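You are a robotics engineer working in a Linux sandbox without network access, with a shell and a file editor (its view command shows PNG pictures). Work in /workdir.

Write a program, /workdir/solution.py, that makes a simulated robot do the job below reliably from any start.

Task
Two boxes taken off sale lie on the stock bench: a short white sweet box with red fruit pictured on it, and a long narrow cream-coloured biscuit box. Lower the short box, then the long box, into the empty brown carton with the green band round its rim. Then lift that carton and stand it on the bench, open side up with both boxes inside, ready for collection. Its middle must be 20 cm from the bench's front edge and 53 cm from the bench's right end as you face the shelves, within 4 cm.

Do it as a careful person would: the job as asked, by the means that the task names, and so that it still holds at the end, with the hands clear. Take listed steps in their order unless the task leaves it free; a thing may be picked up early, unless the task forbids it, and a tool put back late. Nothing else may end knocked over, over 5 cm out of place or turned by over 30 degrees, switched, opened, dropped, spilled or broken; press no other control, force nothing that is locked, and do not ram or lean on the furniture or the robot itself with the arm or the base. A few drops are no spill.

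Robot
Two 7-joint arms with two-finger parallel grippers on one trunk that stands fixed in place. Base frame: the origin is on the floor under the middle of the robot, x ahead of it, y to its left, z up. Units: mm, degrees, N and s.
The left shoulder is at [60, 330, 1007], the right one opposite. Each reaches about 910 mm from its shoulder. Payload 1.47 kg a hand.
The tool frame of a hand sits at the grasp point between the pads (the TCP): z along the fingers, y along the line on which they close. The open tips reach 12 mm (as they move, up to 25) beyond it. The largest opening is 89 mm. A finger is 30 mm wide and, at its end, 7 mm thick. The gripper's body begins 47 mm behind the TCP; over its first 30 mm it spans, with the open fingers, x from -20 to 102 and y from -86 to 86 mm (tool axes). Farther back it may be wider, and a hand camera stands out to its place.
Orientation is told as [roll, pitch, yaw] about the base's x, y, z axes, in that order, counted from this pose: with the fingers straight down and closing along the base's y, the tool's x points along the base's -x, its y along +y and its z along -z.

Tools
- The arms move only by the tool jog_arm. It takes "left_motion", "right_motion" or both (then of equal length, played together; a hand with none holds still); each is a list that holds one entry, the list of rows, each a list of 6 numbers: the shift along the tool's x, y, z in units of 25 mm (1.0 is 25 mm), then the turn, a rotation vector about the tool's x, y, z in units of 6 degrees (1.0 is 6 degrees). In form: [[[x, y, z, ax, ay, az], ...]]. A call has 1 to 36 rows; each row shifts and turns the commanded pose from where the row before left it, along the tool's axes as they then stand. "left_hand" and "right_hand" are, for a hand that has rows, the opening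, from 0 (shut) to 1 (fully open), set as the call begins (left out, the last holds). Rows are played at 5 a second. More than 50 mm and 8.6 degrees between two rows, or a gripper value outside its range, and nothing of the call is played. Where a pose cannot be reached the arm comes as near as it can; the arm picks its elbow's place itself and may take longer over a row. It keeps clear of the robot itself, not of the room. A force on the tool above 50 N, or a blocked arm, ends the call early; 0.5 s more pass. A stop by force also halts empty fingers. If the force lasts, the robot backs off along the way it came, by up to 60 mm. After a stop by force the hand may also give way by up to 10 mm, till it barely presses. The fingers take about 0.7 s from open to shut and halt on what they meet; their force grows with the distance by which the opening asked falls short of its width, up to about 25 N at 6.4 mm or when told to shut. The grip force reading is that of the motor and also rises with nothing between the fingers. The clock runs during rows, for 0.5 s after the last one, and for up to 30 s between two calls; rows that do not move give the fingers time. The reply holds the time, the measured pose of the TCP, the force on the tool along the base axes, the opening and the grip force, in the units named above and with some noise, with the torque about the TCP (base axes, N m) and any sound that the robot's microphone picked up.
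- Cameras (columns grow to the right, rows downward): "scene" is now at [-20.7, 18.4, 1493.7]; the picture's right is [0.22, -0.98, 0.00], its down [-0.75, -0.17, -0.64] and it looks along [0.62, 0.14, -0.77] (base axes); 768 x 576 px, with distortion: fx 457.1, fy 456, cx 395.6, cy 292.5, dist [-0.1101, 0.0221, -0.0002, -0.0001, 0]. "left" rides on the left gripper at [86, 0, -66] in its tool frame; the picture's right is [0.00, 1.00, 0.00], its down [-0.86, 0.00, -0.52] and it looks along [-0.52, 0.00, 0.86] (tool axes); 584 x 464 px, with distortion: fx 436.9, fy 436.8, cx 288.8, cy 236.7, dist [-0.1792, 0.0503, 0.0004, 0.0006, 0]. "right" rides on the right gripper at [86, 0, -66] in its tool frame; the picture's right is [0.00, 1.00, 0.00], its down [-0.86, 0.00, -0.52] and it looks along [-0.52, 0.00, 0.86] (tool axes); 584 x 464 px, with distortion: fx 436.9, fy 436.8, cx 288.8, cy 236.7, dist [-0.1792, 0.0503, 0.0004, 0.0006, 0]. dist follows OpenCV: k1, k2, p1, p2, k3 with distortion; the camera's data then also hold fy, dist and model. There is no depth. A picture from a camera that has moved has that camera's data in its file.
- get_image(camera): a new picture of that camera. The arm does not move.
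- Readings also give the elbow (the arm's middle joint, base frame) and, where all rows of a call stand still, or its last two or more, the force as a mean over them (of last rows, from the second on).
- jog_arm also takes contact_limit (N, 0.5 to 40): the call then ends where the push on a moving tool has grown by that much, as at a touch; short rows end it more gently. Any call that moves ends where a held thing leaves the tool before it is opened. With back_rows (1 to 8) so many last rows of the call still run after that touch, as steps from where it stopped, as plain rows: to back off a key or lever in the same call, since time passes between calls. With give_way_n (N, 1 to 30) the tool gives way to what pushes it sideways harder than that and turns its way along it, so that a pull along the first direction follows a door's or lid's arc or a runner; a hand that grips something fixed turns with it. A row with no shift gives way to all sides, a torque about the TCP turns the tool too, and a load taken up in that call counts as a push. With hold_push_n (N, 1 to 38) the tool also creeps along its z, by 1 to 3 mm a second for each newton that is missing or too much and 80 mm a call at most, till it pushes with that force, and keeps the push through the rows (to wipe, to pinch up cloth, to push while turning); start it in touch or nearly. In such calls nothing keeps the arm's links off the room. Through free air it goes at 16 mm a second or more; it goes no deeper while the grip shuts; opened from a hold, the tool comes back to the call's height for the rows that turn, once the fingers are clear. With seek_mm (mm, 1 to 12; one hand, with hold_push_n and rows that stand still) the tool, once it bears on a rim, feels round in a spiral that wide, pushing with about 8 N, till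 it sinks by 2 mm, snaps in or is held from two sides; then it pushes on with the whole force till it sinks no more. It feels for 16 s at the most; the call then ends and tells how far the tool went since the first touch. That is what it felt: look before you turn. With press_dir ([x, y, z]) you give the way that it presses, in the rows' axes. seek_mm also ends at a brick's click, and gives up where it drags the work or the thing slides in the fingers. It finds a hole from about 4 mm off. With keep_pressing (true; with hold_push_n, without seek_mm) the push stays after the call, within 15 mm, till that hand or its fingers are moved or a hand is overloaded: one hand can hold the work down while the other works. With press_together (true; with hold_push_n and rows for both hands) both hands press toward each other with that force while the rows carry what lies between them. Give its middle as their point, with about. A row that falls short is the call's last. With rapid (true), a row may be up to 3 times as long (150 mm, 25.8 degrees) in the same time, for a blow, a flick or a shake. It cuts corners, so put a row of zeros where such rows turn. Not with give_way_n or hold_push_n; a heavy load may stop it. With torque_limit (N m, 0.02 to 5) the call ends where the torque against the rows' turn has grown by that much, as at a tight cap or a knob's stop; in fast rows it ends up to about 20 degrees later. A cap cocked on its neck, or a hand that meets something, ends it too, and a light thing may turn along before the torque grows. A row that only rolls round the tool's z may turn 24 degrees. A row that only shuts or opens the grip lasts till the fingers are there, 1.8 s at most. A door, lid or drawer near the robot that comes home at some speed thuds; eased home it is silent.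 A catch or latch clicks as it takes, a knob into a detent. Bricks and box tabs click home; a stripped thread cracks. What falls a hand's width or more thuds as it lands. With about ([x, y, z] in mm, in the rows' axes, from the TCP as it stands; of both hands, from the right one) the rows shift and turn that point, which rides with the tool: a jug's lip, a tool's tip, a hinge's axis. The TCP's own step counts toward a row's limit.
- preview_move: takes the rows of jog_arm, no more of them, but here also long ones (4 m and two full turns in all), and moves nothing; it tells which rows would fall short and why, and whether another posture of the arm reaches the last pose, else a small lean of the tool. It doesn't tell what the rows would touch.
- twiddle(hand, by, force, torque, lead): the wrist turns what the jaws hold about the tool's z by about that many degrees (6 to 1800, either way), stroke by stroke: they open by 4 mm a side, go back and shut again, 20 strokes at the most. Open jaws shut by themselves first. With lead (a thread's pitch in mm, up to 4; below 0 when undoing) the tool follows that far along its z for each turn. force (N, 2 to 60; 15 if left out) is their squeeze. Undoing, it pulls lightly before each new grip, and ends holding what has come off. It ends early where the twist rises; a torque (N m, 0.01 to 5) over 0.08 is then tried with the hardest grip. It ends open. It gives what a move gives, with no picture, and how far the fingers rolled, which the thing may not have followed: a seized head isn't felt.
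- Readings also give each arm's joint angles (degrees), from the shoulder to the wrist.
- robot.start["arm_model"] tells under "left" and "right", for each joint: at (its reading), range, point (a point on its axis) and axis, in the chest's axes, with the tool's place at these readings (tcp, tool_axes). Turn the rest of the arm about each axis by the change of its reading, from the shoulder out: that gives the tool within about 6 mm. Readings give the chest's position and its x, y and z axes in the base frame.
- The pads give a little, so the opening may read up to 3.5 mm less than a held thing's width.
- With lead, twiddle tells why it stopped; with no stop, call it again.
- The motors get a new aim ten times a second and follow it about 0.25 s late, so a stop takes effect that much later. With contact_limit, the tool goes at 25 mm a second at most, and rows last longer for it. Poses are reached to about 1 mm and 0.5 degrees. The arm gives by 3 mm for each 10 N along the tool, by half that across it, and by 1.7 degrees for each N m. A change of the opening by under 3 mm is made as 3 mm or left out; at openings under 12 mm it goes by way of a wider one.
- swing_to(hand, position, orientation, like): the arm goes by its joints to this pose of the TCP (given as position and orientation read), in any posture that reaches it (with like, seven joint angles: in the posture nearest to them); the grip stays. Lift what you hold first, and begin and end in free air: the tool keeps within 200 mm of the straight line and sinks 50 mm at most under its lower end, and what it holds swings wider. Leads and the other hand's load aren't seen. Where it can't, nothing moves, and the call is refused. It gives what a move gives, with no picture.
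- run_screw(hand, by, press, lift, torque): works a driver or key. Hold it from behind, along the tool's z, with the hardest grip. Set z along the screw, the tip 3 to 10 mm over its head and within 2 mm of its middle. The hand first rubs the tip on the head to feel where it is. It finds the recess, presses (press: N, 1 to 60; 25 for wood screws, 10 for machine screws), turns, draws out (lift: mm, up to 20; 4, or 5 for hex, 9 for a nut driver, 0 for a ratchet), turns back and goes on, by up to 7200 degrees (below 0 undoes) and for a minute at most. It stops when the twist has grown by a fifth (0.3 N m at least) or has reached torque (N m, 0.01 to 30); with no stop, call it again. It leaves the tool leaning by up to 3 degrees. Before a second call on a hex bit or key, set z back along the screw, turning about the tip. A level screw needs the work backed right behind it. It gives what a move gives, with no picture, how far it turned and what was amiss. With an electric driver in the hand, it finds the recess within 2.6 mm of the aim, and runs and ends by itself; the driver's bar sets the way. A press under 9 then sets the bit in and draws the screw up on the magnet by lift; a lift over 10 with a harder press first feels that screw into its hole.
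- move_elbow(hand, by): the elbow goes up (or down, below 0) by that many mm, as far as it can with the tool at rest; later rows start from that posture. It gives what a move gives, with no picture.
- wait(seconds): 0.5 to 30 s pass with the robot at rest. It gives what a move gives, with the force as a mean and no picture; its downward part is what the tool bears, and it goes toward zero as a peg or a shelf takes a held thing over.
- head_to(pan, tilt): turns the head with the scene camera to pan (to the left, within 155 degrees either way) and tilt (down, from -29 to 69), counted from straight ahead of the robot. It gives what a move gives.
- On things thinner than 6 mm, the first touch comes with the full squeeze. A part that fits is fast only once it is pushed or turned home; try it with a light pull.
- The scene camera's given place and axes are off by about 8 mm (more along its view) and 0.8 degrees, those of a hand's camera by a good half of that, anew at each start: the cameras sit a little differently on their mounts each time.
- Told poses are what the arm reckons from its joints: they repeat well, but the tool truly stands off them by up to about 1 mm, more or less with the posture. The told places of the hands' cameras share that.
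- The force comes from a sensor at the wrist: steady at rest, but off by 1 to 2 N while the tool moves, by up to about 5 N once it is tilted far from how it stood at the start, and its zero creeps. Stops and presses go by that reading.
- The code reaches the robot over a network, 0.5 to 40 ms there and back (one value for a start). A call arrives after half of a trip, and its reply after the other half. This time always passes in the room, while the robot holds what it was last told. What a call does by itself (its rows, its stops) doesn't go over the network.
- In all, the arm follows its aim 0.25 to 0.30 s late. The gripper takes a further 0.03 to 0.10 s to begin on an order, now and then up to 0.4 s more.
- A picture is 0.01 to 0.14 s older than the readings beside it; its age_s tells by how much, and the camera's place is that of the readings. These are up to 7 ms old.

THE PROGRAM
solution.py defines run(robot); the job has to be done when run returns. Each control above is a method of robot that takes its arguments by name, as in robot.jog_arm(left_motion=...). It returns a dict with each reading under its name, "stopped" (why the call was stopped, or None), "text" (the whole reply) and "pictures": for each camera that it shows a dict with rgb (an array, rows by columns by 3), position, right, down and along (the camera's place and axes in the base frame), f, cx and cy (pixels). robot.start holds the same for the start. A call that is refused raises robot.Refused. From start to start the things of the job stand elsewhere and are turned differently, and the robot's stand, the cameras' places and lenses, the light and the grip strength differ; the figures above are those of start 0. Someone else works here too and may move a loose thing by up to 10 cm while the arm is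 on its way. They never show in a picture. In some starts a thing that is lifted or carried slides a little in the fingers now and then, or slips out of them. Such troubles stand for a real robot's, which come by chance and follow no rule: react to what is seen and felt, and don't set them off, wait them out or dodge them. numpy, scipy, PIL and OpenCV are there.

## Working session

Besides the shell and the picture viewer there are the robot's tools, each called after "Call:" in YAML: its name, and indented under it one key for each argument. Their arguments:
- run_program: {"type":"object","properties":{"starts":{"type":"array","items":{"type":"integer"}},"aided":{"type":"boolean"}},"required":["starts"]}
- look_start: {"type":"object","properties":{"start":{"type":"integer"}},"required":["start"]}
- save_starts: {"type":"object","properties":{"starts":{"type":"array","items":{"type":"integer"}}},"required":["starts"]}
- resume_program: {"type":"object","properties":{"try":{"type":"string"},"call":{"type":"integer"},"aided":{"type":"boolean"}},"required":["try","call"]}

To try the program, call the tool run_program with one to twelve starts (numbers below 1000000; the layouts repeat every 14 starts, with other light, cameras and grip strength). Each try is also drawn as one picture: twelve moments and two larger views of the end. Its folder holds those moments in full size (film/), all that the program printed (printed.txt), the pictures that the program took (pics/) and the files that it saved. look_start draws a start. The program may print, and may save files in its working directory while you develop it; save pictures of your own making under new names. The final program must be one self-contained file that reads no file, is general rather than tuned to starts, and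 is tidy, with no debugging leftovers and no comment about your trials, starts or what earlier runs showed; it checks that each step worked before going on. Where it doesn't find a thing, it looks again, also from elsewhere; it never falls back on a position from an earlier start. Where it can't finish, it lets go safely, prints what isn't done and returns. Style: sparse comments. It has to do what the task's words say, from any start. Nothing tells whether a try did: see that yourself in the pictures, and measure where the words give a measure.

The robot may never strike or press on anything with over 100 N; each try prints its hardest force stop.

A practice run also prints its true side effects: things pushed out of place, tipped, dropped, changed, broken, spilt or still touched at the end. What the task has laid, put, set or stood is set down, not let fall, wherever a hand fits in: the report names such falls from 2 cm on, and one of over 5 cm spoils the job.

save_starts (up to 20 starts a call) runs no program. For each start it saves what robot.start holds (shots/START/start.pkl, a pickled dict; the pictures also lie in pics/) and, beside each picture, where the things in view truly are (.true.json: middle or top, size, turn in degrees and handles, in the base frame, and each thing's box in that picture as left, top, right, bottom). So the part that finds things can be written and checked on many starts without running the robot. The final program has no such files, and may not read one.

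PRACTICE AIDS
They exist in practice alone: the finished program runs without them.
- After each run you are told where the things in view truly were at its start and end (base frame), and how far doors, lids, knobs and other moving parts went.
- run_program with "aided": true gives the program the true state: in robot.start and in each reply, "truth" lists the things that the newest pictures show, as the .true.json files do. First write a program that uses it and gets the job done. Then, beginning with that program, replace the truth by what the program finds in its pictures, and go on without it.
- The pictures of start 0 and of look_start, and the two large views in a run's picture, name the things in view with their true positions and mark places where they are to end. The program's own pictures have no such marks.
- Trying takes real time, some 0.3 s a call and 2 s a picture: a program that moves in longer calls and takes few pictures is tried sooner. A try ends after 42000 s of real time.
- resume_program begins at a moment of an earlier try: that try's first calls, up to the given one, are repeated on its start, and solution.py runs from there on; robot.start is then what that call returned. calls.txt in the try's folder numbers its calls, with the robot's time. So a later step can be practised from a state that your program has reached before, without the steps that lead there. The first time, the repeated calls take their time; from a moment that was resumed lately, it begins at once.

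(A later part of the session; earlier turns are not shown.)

Call:
run_program:
  starts: [2,4,6,8,9,10,11,12,13]
  aided: true

```text
start 2: the program ran to its end; ended at 209 s after 109 calls; force stops 0; side effects: none; picture: runs/017_start2/film.png
truly, at the start (base frame, mm): haw sweet box middle [635.0, -315.0, 805.0], turned 23.0 degrees; green-banded carton middle [620.0, -5.0, 900.0], turned -89.0 degrees; cream biscuit box middle [721.0, 300.0, 803.0], turned -2.0 degrees
truly, at the end (base frame, mm): haw sweet box middle [605.0, -196.0, 810.0]; green-banded carton middle [659.0, -200.0, 900.0], turned -88.0 degrees; cream biscuit box middle [702.0, -201.0, 808.0]; stock bench top [817.0, -50.0, 780.0], turned -90.0 degrees
truly, parts that move: front flap of the carton of toast turns from -90 (shut) to 60 (open) degrees: 9 at the start, 9 to 9 on the way, 9 at the end; surface spray trigger turns from 0 (shut) to 20 (open) degrees: -0 at the start, -0 to -0 on the way, -0 at the end; left flap of the carton of toast turns from -90 (shut) to 60 (open) degrees: 5 at the start, 5 to 5 on the way, 5 at the end; right bench cupboard door turns from 0 (shut) to 108 (open) degrees: 0 at the start, 0 to 0 on the way, 0 at the end; left bench cupboard door turns from 0 (shut) to 108 (open) degrees: 0 at the start, 0 to 0 on the way, 0 at the end; print key slides from 0 (shut) to 4 (open) mm: -0 at the start, -0 to -0 on the way, -0 at the end; printer power switch slides from 0 (shut) to 14 (open) mm: 14 at the start, 14 to 14 on the way, 14 at the end; printer lid turns from 0 (shut) to 105 (open) degrees: -0 at the start, -0 to -0 on the way, -0 at the end
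Done: both boxes lie in the carton, and it stands ready for collection.

start 4: the program ran to its end; ended at 214 s after 110 calls; force stops 0; side effects: none; picture: runs/017_start4/film.png
truly, at the start (base frame, mm): haw sweet box middle [738.0, -215.0, 805.0], turned -127.0 degrees; green-banded carton middle [458.0, 29.0, 900.0], turned -3.0 degrees; cream biscuit box middle [405.0, 397.0, 803.0], turned -87.0 degrees
truly, at the end (base frame, mm): haw sweet box middle [583.0, -157.0, 810.0]; green-banded carton middle [559.0, -200.0, 900.0], turned -3.0 degrees; cream biscuit box middle [548.0, -254.0, 808.0]; stock bench top [717.0, -50.0, 780.0], turned -90.0 degrees; front flap of the carton of toast middle [749.0, -575.0, 1086.0], turned to 9.0 degrees (shut -90.0, open 60.0); surface spray trigger middle [648.0, 610.0, 1005.0], turned to -0.0 degrees (shut 0.0, open 20.0)
truly, parts that move: front flap of the carton of toast turns from -90 (shut) to 60 (open) degrees: 9 at the start, 9 to 9 on the way, 9 at the end; surface spray trigger turns from 0 (shut) to 20 (open) degrees: -0 at the start, -0 to -0 on the way, -0 at the end; left flap of the carton of toast turns from -90 (shut) to 60 (open) degrees: 5 at the start, 5 to 5 on the way, 5 at the end; print key slides from 0 (shut) to 4 (open) mm: -0 at the start, -0 to -0 on the way, -0 at the end; top drawer slides from 0 (shut) to 475 (open) mm: 0 at the start, 0 to 0 on the way, 0 at the end; left bench cupboard door turns from 0 (shut) to 108 (open) degrees: 0 at the start, 0 to 0 on the way, 0 at the end; printer power switch slides from 0 (shut) to 14 (open) mm: 14 at the start, 14 to 14 on the way, 14 at the end; second drawer slides from 0 (shut) to 475 (open)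 mm: 0 at the start, 0 to 0 on the way, 0 at the end
Done: both boxes lie in the carton, and it stands ready for collection.

start 6: the program ran to its end; ended at 204 s after 109 calls; force stops 0; side effects: none; picture: runs/017_start6/film.png
truly, at the start (base frame, mm): haw sweet box middle [752.0, -226.0, 805.0], turned -100.0 degrees; green-banded carton middle [628.0, 90.0, 900.0], turned 101.0 degrees; cream biscuit box middle [555.0, 411.0, 803.0], turned -118.0 degrees; stock bench top [767.0, 0.0, 780.0], turned -90.0 degrees
truly, at the end (base frame, mm): haw sweet box middle [558.0, -167.0, 810.0]; green-banded carton middle [610.0, -152.0, 900.0], turned 101.0 degrees; cream biscuit box middle [652.0, -143.0, 808.0]; stock bench top [767.0, 0.0, 780.0], turned -90.0 degrees; front flap of the carton of toast middle [799.0, -525.0, 1086.0], turned to 9.0 degrees (shut -90.0, open 60.0)
truly, parts that move: front flap of the carton of toast turns from -90 (shut) to 60 (open) degrees: 9 at the start, 9 to 9 on the way, 9 at the end; left flap of the carton of toast turns from -90 (shut) to 60 (open) degrees: 5 at the start, 5 to 5 on the way, 5 at the end; print key slides from 0 (shut) to 4 (open) mm: -0 at the start, -0 to -0 on the way, -0 at the end; top drawer slides from 0 (shut) to 475 (open) mm: 0 at the start, 0 to 0 on the way, 0 at the end; left bench cupboard door turns from 0 (shut) to 108 (open) degrees: 0 at the start, 0 to 0 on the way, 0 at the end; surface spray trigger turns from 0 (shut) to 20 (open) degrees: -0 at the start, -0 to -0 on the way, -0 at the end; printer power switch slides from 0 (shut) to 14 (open) mm: 14 at the start, 14 to 14 on the way, 14 at the end; printer lid turns from 0 (shut) to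 105 (open) degrees: -0 at the start, -0 to -0 on the way, -0 at the end
Done: both boxes lie in the carton, and it stands ready for collection.

start 8: the program ran to its end; ended at 256 s after 145 calls; force stops 0; side effects: none; picture: runs/017_start8/film.png
truly, at the start (base frame, mm): haw sweet box middle [505.0, -379.0, 805.0], turned 136.0 degrees; green-banded carton middle [550.0, -10.0, 900.0], turned 65.0 degrees; cream biscuit box middle [605.0, 269.0, 803.0], turned 1.0 degrees; stock bench top [717.0, 0.0, 780.0], turned -90.0 degrees
truly, at the end (base frame, mm): haw sweet box middle [513.0, -158.0, 810.0]; green-banded carton middle [560.0, -153.0, 900.0], turned 65.0 degrees; cream biscuit box middle [604.0, -173.0, 808.0]; stock bench top [717.0, 0.0, 780.0], turned -90.0 degrees; front flap of the carton of toast middle [749.0, -525.0, 1086.0], turned to 9.0 degrees (shut -90.0, open 60.0); surface spray trigger middle [648.0, 660.0, 1005.0], turned to -0.0 degrees (shut 0.0, open 20.0)
truly, parts that move: front flap of the carton of toast turns from -90 (shut) to 60 (open) degrees: 9 at the start, 9 to 9 on the way, 9 at the end; left flap of the carton of toast turns from -90 (shut) to 60 (open) degrees: 5 at the start, 5 to 5 on the way, 5 at the end; surface spray trigger turns from 0 (shut) to 20 (open) degrees: -0 at the start, -0 to -0 on the way, -0 at the end; right bench cupboard door turns from 0 (shut) to 108 (open) degrees: 0 at the start, 0 to 0 on the way, 0 at the end; left bench cupboard door turns from 0 (shut) to 108 (open) degrees: 0 at the start, 0 to 0 on the way, 0 at the end; print key slides from 0 (shut) to 4 (open) mm: -0 at the start, -0 to -0 on the way, -0 at the end; printer power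 switch slides from 0 (shut) to 14 (open) mm: 14 at the start, 14 to 14 on the way, 14 at the end; printer lid turns from 0 (shut) to 105 (open) degrees: -0 at the start, -0 to -0 on the way, -0 at the end
Looking again: the biscuit box has been moved
Done: both boxes lie in the carton, and it stands ready for collection.

start 9: the program ran to its end; ended at 208 s after 110 calls; force stops 0; side effects: none; picture: runs/017_start9/film.png
truly, at the start (base frame, mm): haw sweet box middle [517.0, -416.0, 805.0], turned 179.0 degrees; green-banded carton middle [589.0, -94.0, 900.0], turned 153.0 degrees; cream biscuit box middle [499.0, 211.0, 803.0], turned -158.0 degrees; stock bench top [768.0, -100.0, 780.0], turned -90.0 degrees
truly, at the end (base frame, mm): haw sweet box middle [619.0, -208.0, 810.0]; green-banded carton middle [610.0, -252.0, 900.0], turned 153.0 degrees; cream biscuit box middle [589.0, -295.0, 808.0]; stock bench top [768.0, -100.0, 780.0], turned -90.0 degrees; surface spray trigger middle [698.0, 560.0, 1005.0], turned to -0.0 degrees (shut 0.0, open 20.0)
truly, parts that move: surface spray trigger turns from 0 (shut) to 20 (open) degrees: -0 at the start, -0 to -0 on the way, -0 at the end; front flap of the carton of toast turns from -90 (shut) to 60 (open) degrees: 9 at the start, 9 to 9 on the way, 9 at the end; right bench cupboard door turns from 0 (shut) to 108 (open) degrees: 0 at the start, 0 to 0 on the way, 0 at the end; print key slides from 0 (shut) to 4 (open) mm: -0 at the start, -0 to -0 on the way, -0 at the end; left bench cupboard door turns from 0 (shut) to 108 (open) degrees: 0 at the start, 0 to 0 on the way, 0 at the end; top drawer slides from 0 (shut) to 475 (open) mm: 0 at the start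, 0 to 0 on the way, 0 at the end; printer power switch slides from 0 (shut) to 14 (open) mm: 14 at the start, 14 to 14 on the way, 14 at the end; printer lid turns from 0 (shut) to 105 (open) degrees: -0 at the start, -0 to -0 on the way, -0 at the end
Done: both boxes lie in the carton, and it stands ready for collection.

start 10: the program ran to its end; ended at 566 s after 277 calls; force stops 0; side effects: none; picture: runs/017_start10/film.png
truly, at the start (base frame, mm): haw sweet box middle [708.0, -330.0, 805.0], turned 102.0 degrees; green-banded carton middle [663.0, -132.0, 900.0], turned -91.0 degrees; cream biscuit box middle [504.0, 345.0, 803.0], turned 175.0 degrees; stock bench top [768.0, -50.0, 780.0], turned -90.0 degrees
truly, at the end (base frame, mm): haw sweet box middle [645.0, -253.0, 810.0]; green-banded carton middle [609.0, -201.0, 900.0], turned -137.0 degrees; cream biscuit box middle [600.0, -121.0, 889.0]; stock bench top [768.0, -50.0, 780.0], turned -90.0 degrees; surface spray trigger middle [698.0, 610.0, 1005.0], turned to -0.0 degrees (shut 0.0, open 20.0); front flap of the carton of toast middle [799.0, -575.0, 1086.0], turned to 9.0 degrees (shut -90.0, open 60.0)
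truly, parts that move: front flap of the carton of toast turns from -90 (shut) to 60 (open) degrees: 9 at the start, 9 to 9 on the way, 9 at the end; surface spray trigger turns from 0 (shut) to 20 (open) degrees: -0 at the start, -0 to -0 on the way, -0 at the end; left flap of the carton of toast turns from -90 (shut) to 60 (open) degrees: 5 at the start, 5 to 5 on the way, 5 at the end; right bench cupboard door turns from 0 (shut) to 108 (open) degrees: 0 at the start, 0 to 0 on the way, 0 at the end; print key slides from 0 (shut) to 4 (open) mm: -0 at the start, -0 to -0 on the way, -0 at the end; printer power switch slides from 0 (shut) to 14 (open) mm: 14 at the start, 14 to 14 on the way, 14 at the end; printer lid turns from 0 (shut) to 105 (open) degrees: -0 at the start, -0 to -0 on the way, -0 at the end; top drawer slides from 0 (shut) to 475 (open) mm: 0 at the start, 0 to 0 on the way, 0 at the end
Looking again: the biscuit box needs a better grip
Looking again: the biscuit box needs a better grip
Looking again: the biscuit box needs a better grip
Looking again: the biscuit box did not go down on the bench
Looking again: the biscuit box did not go down on the bench
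Looking again: the biscuit box did not go down on the bench
Looking again: the biscuit box did not go down on the bench
Looking again: the biscuit box did not go down on the bench
Done: both boxes lie in the carton, and it stands ready for collection.

start 11: the program ran to its end; ended at 264 s after 145 calls; force stops 0; side effects: none; picture: runs/017_start11/film.png
truly, at the start (base frame, mm): haw sweet box middle [664.0, -370.0, 805.0], turned 10.0 degrees; green-banded carton middle [612.0, 1.0, 900.0], turned 103.0 degrees; cream biscuit box middle [775.0, 326.0, 803.0], turned 24.0 degrees
truly, at the end (base frame, mm): haw sweet box middle [607.0, -166.0, 810.0]; green-banded carton middle [659.0, -150.0, 900.0], turned 103.0 degrees; cream biscuit box middle [699.0, -141.0, 808.0]; stock bench top [817.0, 0.0, 780.0], turned -90.0 degrees
truly, parts that move: front flap of the carton of toast turns from -90 (shut) to 60 (open) degrees: 9 at the start, 9 to 9 on the way, 9 at the end; left flap of the carton of toast turns from -90 (shut) to 60 (open) degrees: 5 at the start, 5 to 5 on the way, 5 at the end; right flap of the carton of toast turns from -90 (shut) to 60 (open) degrees: 7 at the start, 7 to 7 on the way, 7 at the end; right bench cupboard door turns from 0 (shut) to 108 (open) degrees: 0 at the start, 0 to 0 on the way, 0 at the end; left bench cupboard door turns from 0 (shut) to 108 (open) degrees: 0 at the start, 0 to 0 on the way, 0 at the end; surface spray trigger turns from 0 (shut) to 20 (open) degrees: -0 at the start, -0 to -0 on the way, -0 at the end; print key slides from 0 (shut) to 4 (open) mm: -0 at the start, -0 to -0 on the way, -0 at the end; printer lid turns from 0 (shut) to 105 (open) degrees: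 -0 at the start, -0 to -0 on the way, -0 at the end
Looking again: the sweet box has been moved
Done: both boxes lie in the carton, and it stands ready for collection.

start 12: the program ran to its end; ended at 262 s after 153 calls; force stops 0; side effects: none; picture: runs/017_start12/film.png
truly, at the start (base frame, mm): haw sweet box middle [767.0, -236.0, 805.0], turned -83.0 degrees; green-banded carton middle [627.0, -10.0, 900.0], turned -12.0 degrees; cream biscuit box middle [507.0, 323.0, 803.0], turned -78.0 degrees; stock bench top [768.0, -50.0, 780.0], turned -90.0 degrees
truly, at the end (base frame, mm): haw sweet box middle [600.0, -247.0, 810.0]; green-banded carton middle [610.0, -202.0, 900.0], turned -12.0 degrees; cream biscuit box middle [621.0, -149.0, 808.0]; stock bench top [768.0, -50.0, 780.0], turned -90.0 degrees; surface spray trigger middle [698.0, 610.0, 1005.0], turned to -0.0 degrees (shut 0.0, open 20.0); front flap of the carton of toast middle [799.0, -575.0, 1086.0], turned to 9.0 degrees (shut -90.0, open 60.0)
truly, parts that move: front flap of the carton of toast turns from -90 (shut) to 60 (open) degrees: 9 at the start, 9 to 9 on the way, 9 at the end; surface spray trigger turns from 0 (shut) to 20 (open) degrees: -0 at the start, -0 to -0 on the way, -0 at the end; left flap of the carton of toast turns from -90 (shut) to 60 (open) degrees: 5 at the start, 5 to 5 on the way, 5 at the end; left bench cupboard door turns from 0 (shut) to 108 (open) degrees: 0 at the start, 0 to 0 on the way, 0 at the end; print key slides from 0 (shut) to 4 (open) mm: -0 at the start, -0 to -0 on the way, -0 at the end; printer power switch slides from 0 (shut) to 14 (open) mm: 14 at the start, 14 to 14 on the way, 14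 at the end; printer lid turns from 0 (shut) to 105 (open) degrees: -0 at the start, -0 to -0 on the way, -0 at the end; top drawer slides from 0 (shut) to 475 (open) mm: 0 at the start, 0 to 0 on the way, 0 at the end
Looking again: the biscuit box has been moved
Done: both boxes lie in the carton, and it stands ready for collection.

start 13: the program ran to its end; ended at 214 s after 110 calls; force stops 0; side effects: none; picture: runs/017_start13/film.png
truly, at the start (base frame, mm): haw sweet box middle [570.0, -454.0, 805.0], turned 12.0 degrees; green-banded carton middle [615.0, 29.0, 900.0], turned -174.0 degrees; cream biscuit box middle [525.0, 417.0, 803.0], turned 138.0 degrees; stock bench top [767.0, -50.0, 780.0], turned -90.0 degrees
truly, at the end (base frame, mm): haw sweet box middle [620.0, -155.0, 810.0]; green-banded carton middle [611.0, -199.0, 900.0], turned -174.0 degrees; cream biscuit box middle [618.0, -245.0, 808.0]; stock bench top [767.0, -50.0, 780.0], turned -90.0 degrees; surface spray trigger middle [698.0, 610.0, 1005.0], turned to -0.0 degrees (shut 0.0, open 20.0); front flap of the carton of toast middle [799.0, -575.0, 1086.0], turned to 9.0 degrees (shut -90.0, open 60.0)
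truly, parts that move: front flap of the carton of toast turns from -90 (shut) to 60 (open) degrees: 9 at the start, 9 to 9 on the way, 9 at the end; surface spray trigger turns from 0 (shut) to 20 (open) degrees: -0 at the start, -0 to -0 on the way, -0 at the end; left flap of the carton of toast turns from -90 (shut) to 60 (open) degrees: 5 at the start, 5 to 5 on the way, 5 at the end; right bench cupboard door turns from 0 (shut) to 108 (open) degrees: 0 at the start, 0 to 0 on the way, 0 at the end; print key slides from 0 (shut) to 4 (open) mm: -0 at the start, -0 to -0 on the way, -0 at the end; top drawer slides from 0 (shut) to 475 (open) mm: 0 at the start, 0 to 0 on the way, 0 at the end; printer power switch slides from 0 (shut) to 14 (open) mm: 14 at the start, 14 to 14 on the way, 14 at the end; printer lid turns from 0 (shut) to 105 (open) degrees: -0 at the start, -0 to -0 on the way, -0 at the end
Done: both boxes lie in the carton, and it stands ready for collection.
```

```bash
cd /workdir && sed -n '8,140p' runs/017_start10/trace.txt | sed 's/stopped in row/STOP/; s/the force on the tool changed by.*/force/' | awk '!/w88\.[0-9] g0.* r \[/' | cut -c1-150
```

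```text
    #15 t24.3 r [642.4, -329.2, 1296.9] [0.1, 33.6, -179.7] w88.8 g0.0 F[-0.3, -0.1, 0.1] 
    #18 t26.7 r [571.3, -328.2, 1297.9] [-0.1, 33.7, -179.9] w88.8 g0.2 F[-0.1, -0.3, 0.1] 
    #21 t28.9 r [616.4, -399.6, 1298.3] [-0.1, 34.0, -180.0] w88.8 g0.1 F[0.0, -0.3, 0.3] 
find carton q0.57 [ 664.8 -130.6  900. ] -1.1 err [1.8 1.4 0. ] -0.1 tilt 0 views 3
find sweet box q0.87 [ 706.  -329.3  805. ] 12.3 err [-2.   0.7  0. ] 0.3 tilt 0 views 5
clutter 643
plan right 33.1 96.8 156.3 [np.float64(0.0), np.float64(0.0)] 83.8
    #27 t35.6 r [707.5, -337.1, 1147.7] [-23.3, 19.6, -166.8] w84.0 g0.0 F[0.6, -0.1, 0.0] 
    #28 t46.1 r [707.0, -337.4, 900.4] [-28.1, 0.1, -167.7] w84.0 g0.0 F[-0.2, 0.0, -0.2] 
find sweet box q0.77 [ 705.1 -330.2  805. ] 12.3 err [-2.9 -0.2  0. ] 0.3 tilt 0 views 2
    #32 t51.1 r [707.4, -337.7, 820.6] [-28.1, 0.1, -167.7] w84.0 g0.1 F[0.2, -0.2, -0.3] 
    #33 t52.9 r [707.9, -338.2, 821.5] [-28.1, -0.2, -167.7] w46.8 g8.8 F[0.0, -0.5, 1.9] 
    #34 t56.0 r [706.8, -336.9, 1117.6] [-24.3, 16.0, -167.4] w46.4 g7.1 F[0.1, -0.2, -0.8] 
spot 94.2 [ 42. -12. -90.] 90.0
    #35 t60.1 r [706.8, -144.3, 1101.0] [11.6, 3.4, -90.7] w46.0 g6.6 F[0.0, -0.2, -0.9] 
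held [ 0.   0.  17.6] -> [ 2.2 -0.  14.9] [ 0.  -1.6  0. ] q0.69 err [-3.2 -0.8  3.7] nan tilt None
find carton q0.59 [ 665.8 -131.2  900. ] -0.7 err [2.8 0.8 0. ] 0.3 tilt 0 views 3
spot 110.7 [ 42. -12. -90.] 90.0
    #40 t63.8 r [707.3, -146.0, 1097.7] [10.9, 4.7, -90.0] w46.0 g6.6 F[-0.1, -0.2, -1.1] 
    #41 t72.9 r [706.6, -146.3, 889.8] [-0.3, 1.4, -90.6] w46.0 g5.9 F[0.0, 0.2, -1.1] 
    #42 t76.1 r [708.6, -145.4, 836.1] [0.3, 1.8, -90.6] w46.0 g5.5 F[0.3, 0.5, 0.9] STOP 4 (right hand): force
held [ 2.2 -0.  14.9] -> [-11.1   0.   28. ] [ -0.  -18.1  -0. ] q0.77 err [ -2.6 -13.5  -9.1] nan tilt None
down -2.1 [-0.3  0.1 11.4]
    #45 t78.9 r [707.5, -146.3, 836.3] [0.3, 1.8, -90.6] w64.0 g0.4 F[0.2, 0.2, -0.2] 
    #46 t82.0 r [709.3, -146.4, 1083.9] [9.1, 4.4, -90.2] w64.0 g0.0 F[-0.1, 0.1, 0.0] 
    #47 t85.0 r [604.0, -150.7, 1297.1] [-0.2, 33.6, -162.0] w64.0 g0.0 F[0.3, 0.1, -0.3] 
    #52 t91.7 r [459.1, -369.7, 1260.8] [0.1, -11.8, 75.0] w88.8 g0.1 F[0.1, -0.2, 0.1] 
find carton q0.60 [ 666.4 -132.1  900. ] -0.6 err [ 3.4 -0.1  0. ] 0.4 tilt 0 views 3
inside sweet box [153.  57.  50.] [ 716.3 -141.1  810. ] 89.4 err [-2.7 -0.1  0. ] nan tilt None
    #53 t95.8 l [486.0, 345.3, 1300.9] [-0.1, 28.9, -178.0] w88.8 g0.0 F[-0.9, 0.3, -0.9] 
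    #56 t98.2 l [415.8, 344.9, 1301.0] [-0.1, 29.0, -177.9] w88.8 g0.1 F[-1.4, 0.4, -0.5] 
    #59 t100.6 l [461.2, 415.9, 1300.1] [0.5, 28.6, -177.7] w88.8 g0.2 F[-1.0, 0.4, -0.9] 
find carton q0.73 [ 664.7 -130.3  900. ] -1.1 err [1.7 1.7 0. ] -0.1 tilt 0 views 3
find biscuit box q0.84 [505.9 346.3 803. ] 175.6 err [1.9 1.3 0. ] 0.6 tilt 0 views 5
clutter 1827
plan left 16.9 81.0 141.0 [np.float64(0.0), np.float64(-20.0)] 78.0
    #65 t106.4 l [486.0, 347.9, 1112.7] [-0.2, -0.2, 175.3] w78.0 g0.0 F[0.2, 0.3, 0.2] 
    #66 t116.1 l [485.7, 347.6, 885.1] [-0.1, -0.2, 175.8] w78.0 g0.0 F[-0.1, 0.0, 0.1] 
find biscuit box q0.84 [504.7 345.2 803. ] 175.6 err [0.7 0.2 0. ] 0.6 tilt 0 views 2
    #70 t120.8 l [486.4, 348.0, 812.6] [0.4, 0.2, 175.8] w78.0 g0.0 F[-0.2, 0.0, 0.1] 
    #71 t122.4 l [486.5, 347.8, 813.3] [0.4, 0.3, 175.6] w50.4 g6.5 F[-0.8, -0.3, 2.5] 
    #72 t125.4 l [485.9, 346.9, 1083.2] [0.4, 0.3, 175.8] w50.1 g5.6 F[0.0, 0.2, -1.4] 
spot 76.1 [-54.   0. -92.] -90.0
    #73 t130.5 l [608.8, -110.7, 1104.2] [-14.8, 10.9, 87.4] w50.1 g4.7 F[-0.8, -0.1, -1.5] 
held [20. -0. 10.] -> [ 8.9 -0.   3.2] [ -0.  -10.6  -0. ] q0.66 err [-0.8 10.3  6.8] nan tilt None
find carton q0.70 [ 664.5 -130.7  900. ] -1.0 err [1.5 1.3 0. ] -0.0 tilt 0 views 3
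spot 1213.7 [ 18.  42. -92.] 0.0
mishap the biscuit box needs a better grip
    #78 t140.1 l [508.3, 337.4, 1072.6] [0.1, 10.2, -90.3] w49.7 g4.3 F[0.0, 0.2, -1.7] 
    #79 t149.2 l [505.6, 338.7, 869.4] [0.0, 10.7, -89.9] w49.7 g4.6 F[-0.1, 0.1, -1.6] 
    #80 t152.0 l [505.7, 337.7, 821.6] [0.0, 10.6, -89.9] w49.7 g4.2 F[0.1, 0.3, -1.0] STOP 3 (left hand): force
held [ 8.9 -0.   3.2] -> [-24.5  -0.    5. ] [0.  1.6 0. ] q0.86 err [  0.  -42.7   1.2] nan tilt None
    #83 t154.6 l [506.9, 337.3, 814.5] [0.1, 10.5, -89.9] w49.7 g4.6 F[0.0, 0.7, -0.1] STOP 2 (left hand): force
down 2.1 [ 1.   0.3 10. ]
    #84 t156.2 l [506.9, 337.3, 814.6] [0.1, 10.5, -89.9] w67.6 g0.0 F[0.0, 0.3, -0.3] 
    #85 t159.2 l [505.9, 336.4, 1076.5] [0.1, 10.5, -89.9] w67.6 g0.1 F[0.1, 0.2, -0.4] 
    #86 t160.6 l [506.0, 336.4, 1076.7] [0.1, 10.5, -89.9] w67.6 g0.1 F[0.1, 0.2, -0.2] r [459.2, -369.8, 1260.8] [0.1, -11.7, 75.1] w88.8 g0.0 F[0.2,
find carton q0.66 [ 664.9 -130.5  900. ] -1.2 err [1.9 1.5 0. ] -0.2 tilt 0 views 7
find bench q0.65 [770.6 -30.  780. ] -0.1  views 7
    #102 t187.6 r [604.5, -152.0, 1298.3] [-0.1, 33.6, -161.8] w88.8 g0.0 F[-0.5, -0.7, 0.1] 
    #107 t194.3 r [459.6, -369.7, 1258.9] [-0.2, -12.3, 75.0] w88.8 g0.0 F[0.1, -0.3, 0.0] 
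find carton q0.61 [ 664.5 -131.2  900. ] -1.2 err [1.5 0.8 0. ] -0.2 tilt 0 views 3
inside biscuit box None
find biscuit box q0.77 [508.1 356.6 803. ] 89.9 err [2.1 0.6 0. ] nan tilt None views 7
    #108 t199.5 l [485.9, 355.7, 1301.0] [-0.1, 29.2, -176.7] w88.8 g0.0 F[-1.3, 0.3, -0.7] 
    #111 t201.9 l [415.9, 355.3, 1300.7] [0.0, 29.3, -176.6] w88.8 g0.0 F[-1.3, 0.3, -0.6] 
    #114 t204.2 l [461.5, 425.6, 1299.9] [0.0, 29.0, -176.7] w88.8 g0.1 F[-0.8, 0.4, -0.4] 
find carton q0.71 [ 664.9 -130.   900. ] -1.1 err [1.9 2.  0. ] -0.1 tilt 0 views 3
find biscuit box q0.82 [508.4 357.2 803. ] 89.9 err [2.4 1.2 0. ] nan tilt None views 5
clutter 3030
plan left 16.9 80.8 140.8 [np.float64(0.0), np.float64(-20.0)] 78.0
    #120 t211.5 l [508.2, 337.2, 1113.4] [0.0, 0.0, -90.1] w77.6 g0.1 F[-0.1, -0.1, 0.3] 
    #121 t221.2 l [508.1, 337.2, 884.6] [0.0, 0.0, -90.3] w77.6 g0.0 F[-0.2, 0.0, 0.1] 
find biscuit box q0.70 [507.5 355.9 803. ] 89.7 err [ 1.5 -0.1  0. ] nan tilt None views 2
    #125 t226.0 l [507.6, 337.3, 813.3] [0.1, 0.0, -89.8] w77.6 g0.1 F[0.2, 0.1, 0.3] 
    #126 t227.8 l [507.1, 337.3, 813.3] [0.0, 0.0, -89.8] w50.8 g5.3 F[-0.8, 0.0, 1.2] 
    #127 t230.8 l [508.7, 337.6, 1082.2] [-0.3, 0.0, -89.7] w50.4 g5.2 F[0.1, 0.1, -1.4] 
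spot 76.1 [-54.   0. -92.] -90.0
    #128 t238.3 l [610.6, -110.0, 1106.0] [-15.3, 11.2, 87.2] w50.4 g4.7 F[-1.0, -0.4, -1.6] 
held [20. -0. 10.] -> [32.7  0.  14. ] [-0.  -8.1 -0. ] q0.55 err [  1.6 -14.    1.5] nan tilt None
find carton q0.68 [ 664.5 -130.3  900. ] -1.0 err [1.5 1.7 0. ] -0.0 tilt 0 views 3
spot 435.9 [-60.   0. -92.] -90.0
mishap the biscuit box needs a better grip
    #133 t246.1 l [508.9, 392.7, 1084.6] [0.3, 8.1, 90.2] w50.4 g4.4 F[-0.2, 0.0, -1.1] 
    #134 t255.1 l [508.4, 391.2, 876.2] [-0.1, 8.1, 89.6] w50.4 g4.1 F[0.0, -0.3, -1.1] 
    #135 t258.5 l [508.8, 391.7, 813.9] [-0.1, 7.8, 90.2] w50.1 g3.9 F[-0.1, -0.7, -0.5] STOP 4 (left hand): force
down 1.6 [0.4 0.1 1.6]
    #136 t260.1 l [509.0, 391.8, 814.2] [-0.1, 7.8, 90.2] w68.0 g0.1 F[0.0, -0.3, 0.3] 
    #137 t263.1 l [508.0, 391.7, 1077.3] [-0.1, 7.8, 90.2] w68.0 g0.0 F[0.3, -0.3, 0.0] 
    #138 t264.5 l [508.1, 391.5, 1077.1] [-0.1, 7.8, 90.2] w68.0 g0.0 F[-0.1, -0.3, 0.2] r [460.1, -369.5, 1258.8] [-0.2, -12.2, 75.1] w88.8 g0.0 F[-0
find carton q0.66 [ 665.  -130.1  900. ] -1.1 err [2.  1.9 0. ] -0.1 tilt 0 views 7
find bench q0.66 [770.6 -30.  780. ] -0.1  views 7
    #154 t296.1 r [604.3, -150.6, 1295.9] [0.4, 33.4, -161.5] w88.8 g0.0 F[0.1, -0.1, 0.3] 
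    #159 t302.9 r [460.5, -369.6, 1259.5] [-0.3, -12.0, 75.2] w88.8 g0.0 F[0.0, 0.0, 0.2] 
find carton q0.61 [ 664.5 -131.3  900. ] -1.2 err [1.5 0.7 0. ] -0.2 tilt 0 views 3
inside biscuit box None
find biscuit box q0.76 [510.3 372.3 803. ] 89.1 err [1.3 1.3 0. ] nan tilt None views 7
    #160 t308.1 l [485.5, 370.5, 1299.4] [0.0, 29.1, -174.7] w88.8 g0.2 F[-1.3, 0.2, -0.8] 
    #163 t310.5 l [415.8, 369.9, 1300.6] [0.1, 29.4, -174.6] w88.8 g0.0 F[-1.0, 0.3, -0.8] 
    #166 t313.6 l [459.9, 439.8, 1300.5] [0.0, 29.4, -174.3] w88.8 g0.1 F[-1.0, 0.3, -0.8] 
find carton q0.71 [ 664.9 -130.   900. ] -1.0 err [1.9 2.  0. ] -0.0 tilt 0 views 3
find biscuit box q0.82 [510.6 372.8 803. ] 89.2 err [1.6 1.8 0. ] nan tilt None views 5
clutter 4247
plan left 16.9 80.9 140.9 [np.float64(0.0), np.float64(-20.0)] 78.0
    #172 t321.6 l [511.1, 352.6, 1113.3] [-0.2, -0.1, -91.2] w78.0 g0.1 F[0.0, -0.1, 0.1] 
    #173 t331.3 l [511.0, 352.9, 884.6] [0.3, -0.1, -90.7] w78.0 g0.1 F[-0.2, -0.1, 0.0] 
find biscuit box q0.67 [509.7 371.4 803. ] 88.9 err [0.7 0.4 0. ] nan tilt None views 2
    #177 t336.2 l [510.0, 353.3, 812.9] [-0.3, 0.3, -90.7] w78.0 g0.1 F[-0.1, 0.0, 0.2] 
    #178 t337.9 l [510.0, 353.3, 813.4] [-0.3, 0.3, -90.7] w50.4 g6.5 F[-0.8, -0.2, 2.8] 
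    #179 t340.9 l [509.4, 354.2, 1083.4] [-0.3, 0.3, -90.6] w50.1 g5.5 F[-0.1, -0.1, -1.4] 
spot 76.1 [-54.   0. -92.] -90.0
    #180 t348.3 l [609.5, -109.8, 1107.5] [-15.3, 11.4, 87.1] w49.7 g4.6 F[-0.8, -0.1, -1.3] 
held [20. -0. 10.] -> [37.   0.  15.8] [-0.  -3.6 -0. ] q0.66 err [  0.6 -19.1   1.9] nan tilt None
find carton q0.68 [ 664.6 -130.4  900. ] -0.8 err [1.6 1.6 0. ] 0.2 tilt 0 views 3
spot 94.9 [-54.   0. -92.] -90.0
    #185 t351.6 l [611.6, -92.2, 1101.1] [-11.4, 11.9, 87.9] w49.7 g4.3 F[-0.5, -0.4, -1.3] 
    #186 t360.9 l [611.0, -90.7, 898.9] [0.2, 3.5, 88.9] w49.7 g4.1 F[-0.6, -0.8, 1.5] STOP 12 (left hand): force
held [37.   0.  15.8] -> [70.7  0.  -7.1] [ 0.  23.3  0. ] q0.83 err [  0.5 -62.9  32.7] nan tilt None
down 102.7 [-0.4  0.9 77.9]
    #189 t365.1 l [611.0, -90.0, 1109.9] [-12.3, 12.3, 87.3] w49.7 g3.9 F[0.0, 0.2, -1.7] 
held [70.7  0.  -7.1] -> [64.4 -0.  32.6] [ -0.  -26.2  -0. ] q0.57 err [ -0.  -59.7   3.4] nan tilt None
find carton q0.65 [ 663.4 -124.7  900. ] -1.4 err [2.4 1.3 0. ] 0.6 tilt 0 views 3
spot 436.8 [  6.  30. -92.] 0.0
    #194 t371.2 l [602.5, -93.4, 1106.0] [6.2, 14.8, 179.8] w49.7 g4.1 F[-0.6, -0.1, -1.5] 
    #195 t380.0 l [601.6, -93.3, 917.6] [0.2, 6.4, 178.5] w49.7 g4.8 F[0.7, 0.1, 0.6] STOP 12 (left hand): force
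```

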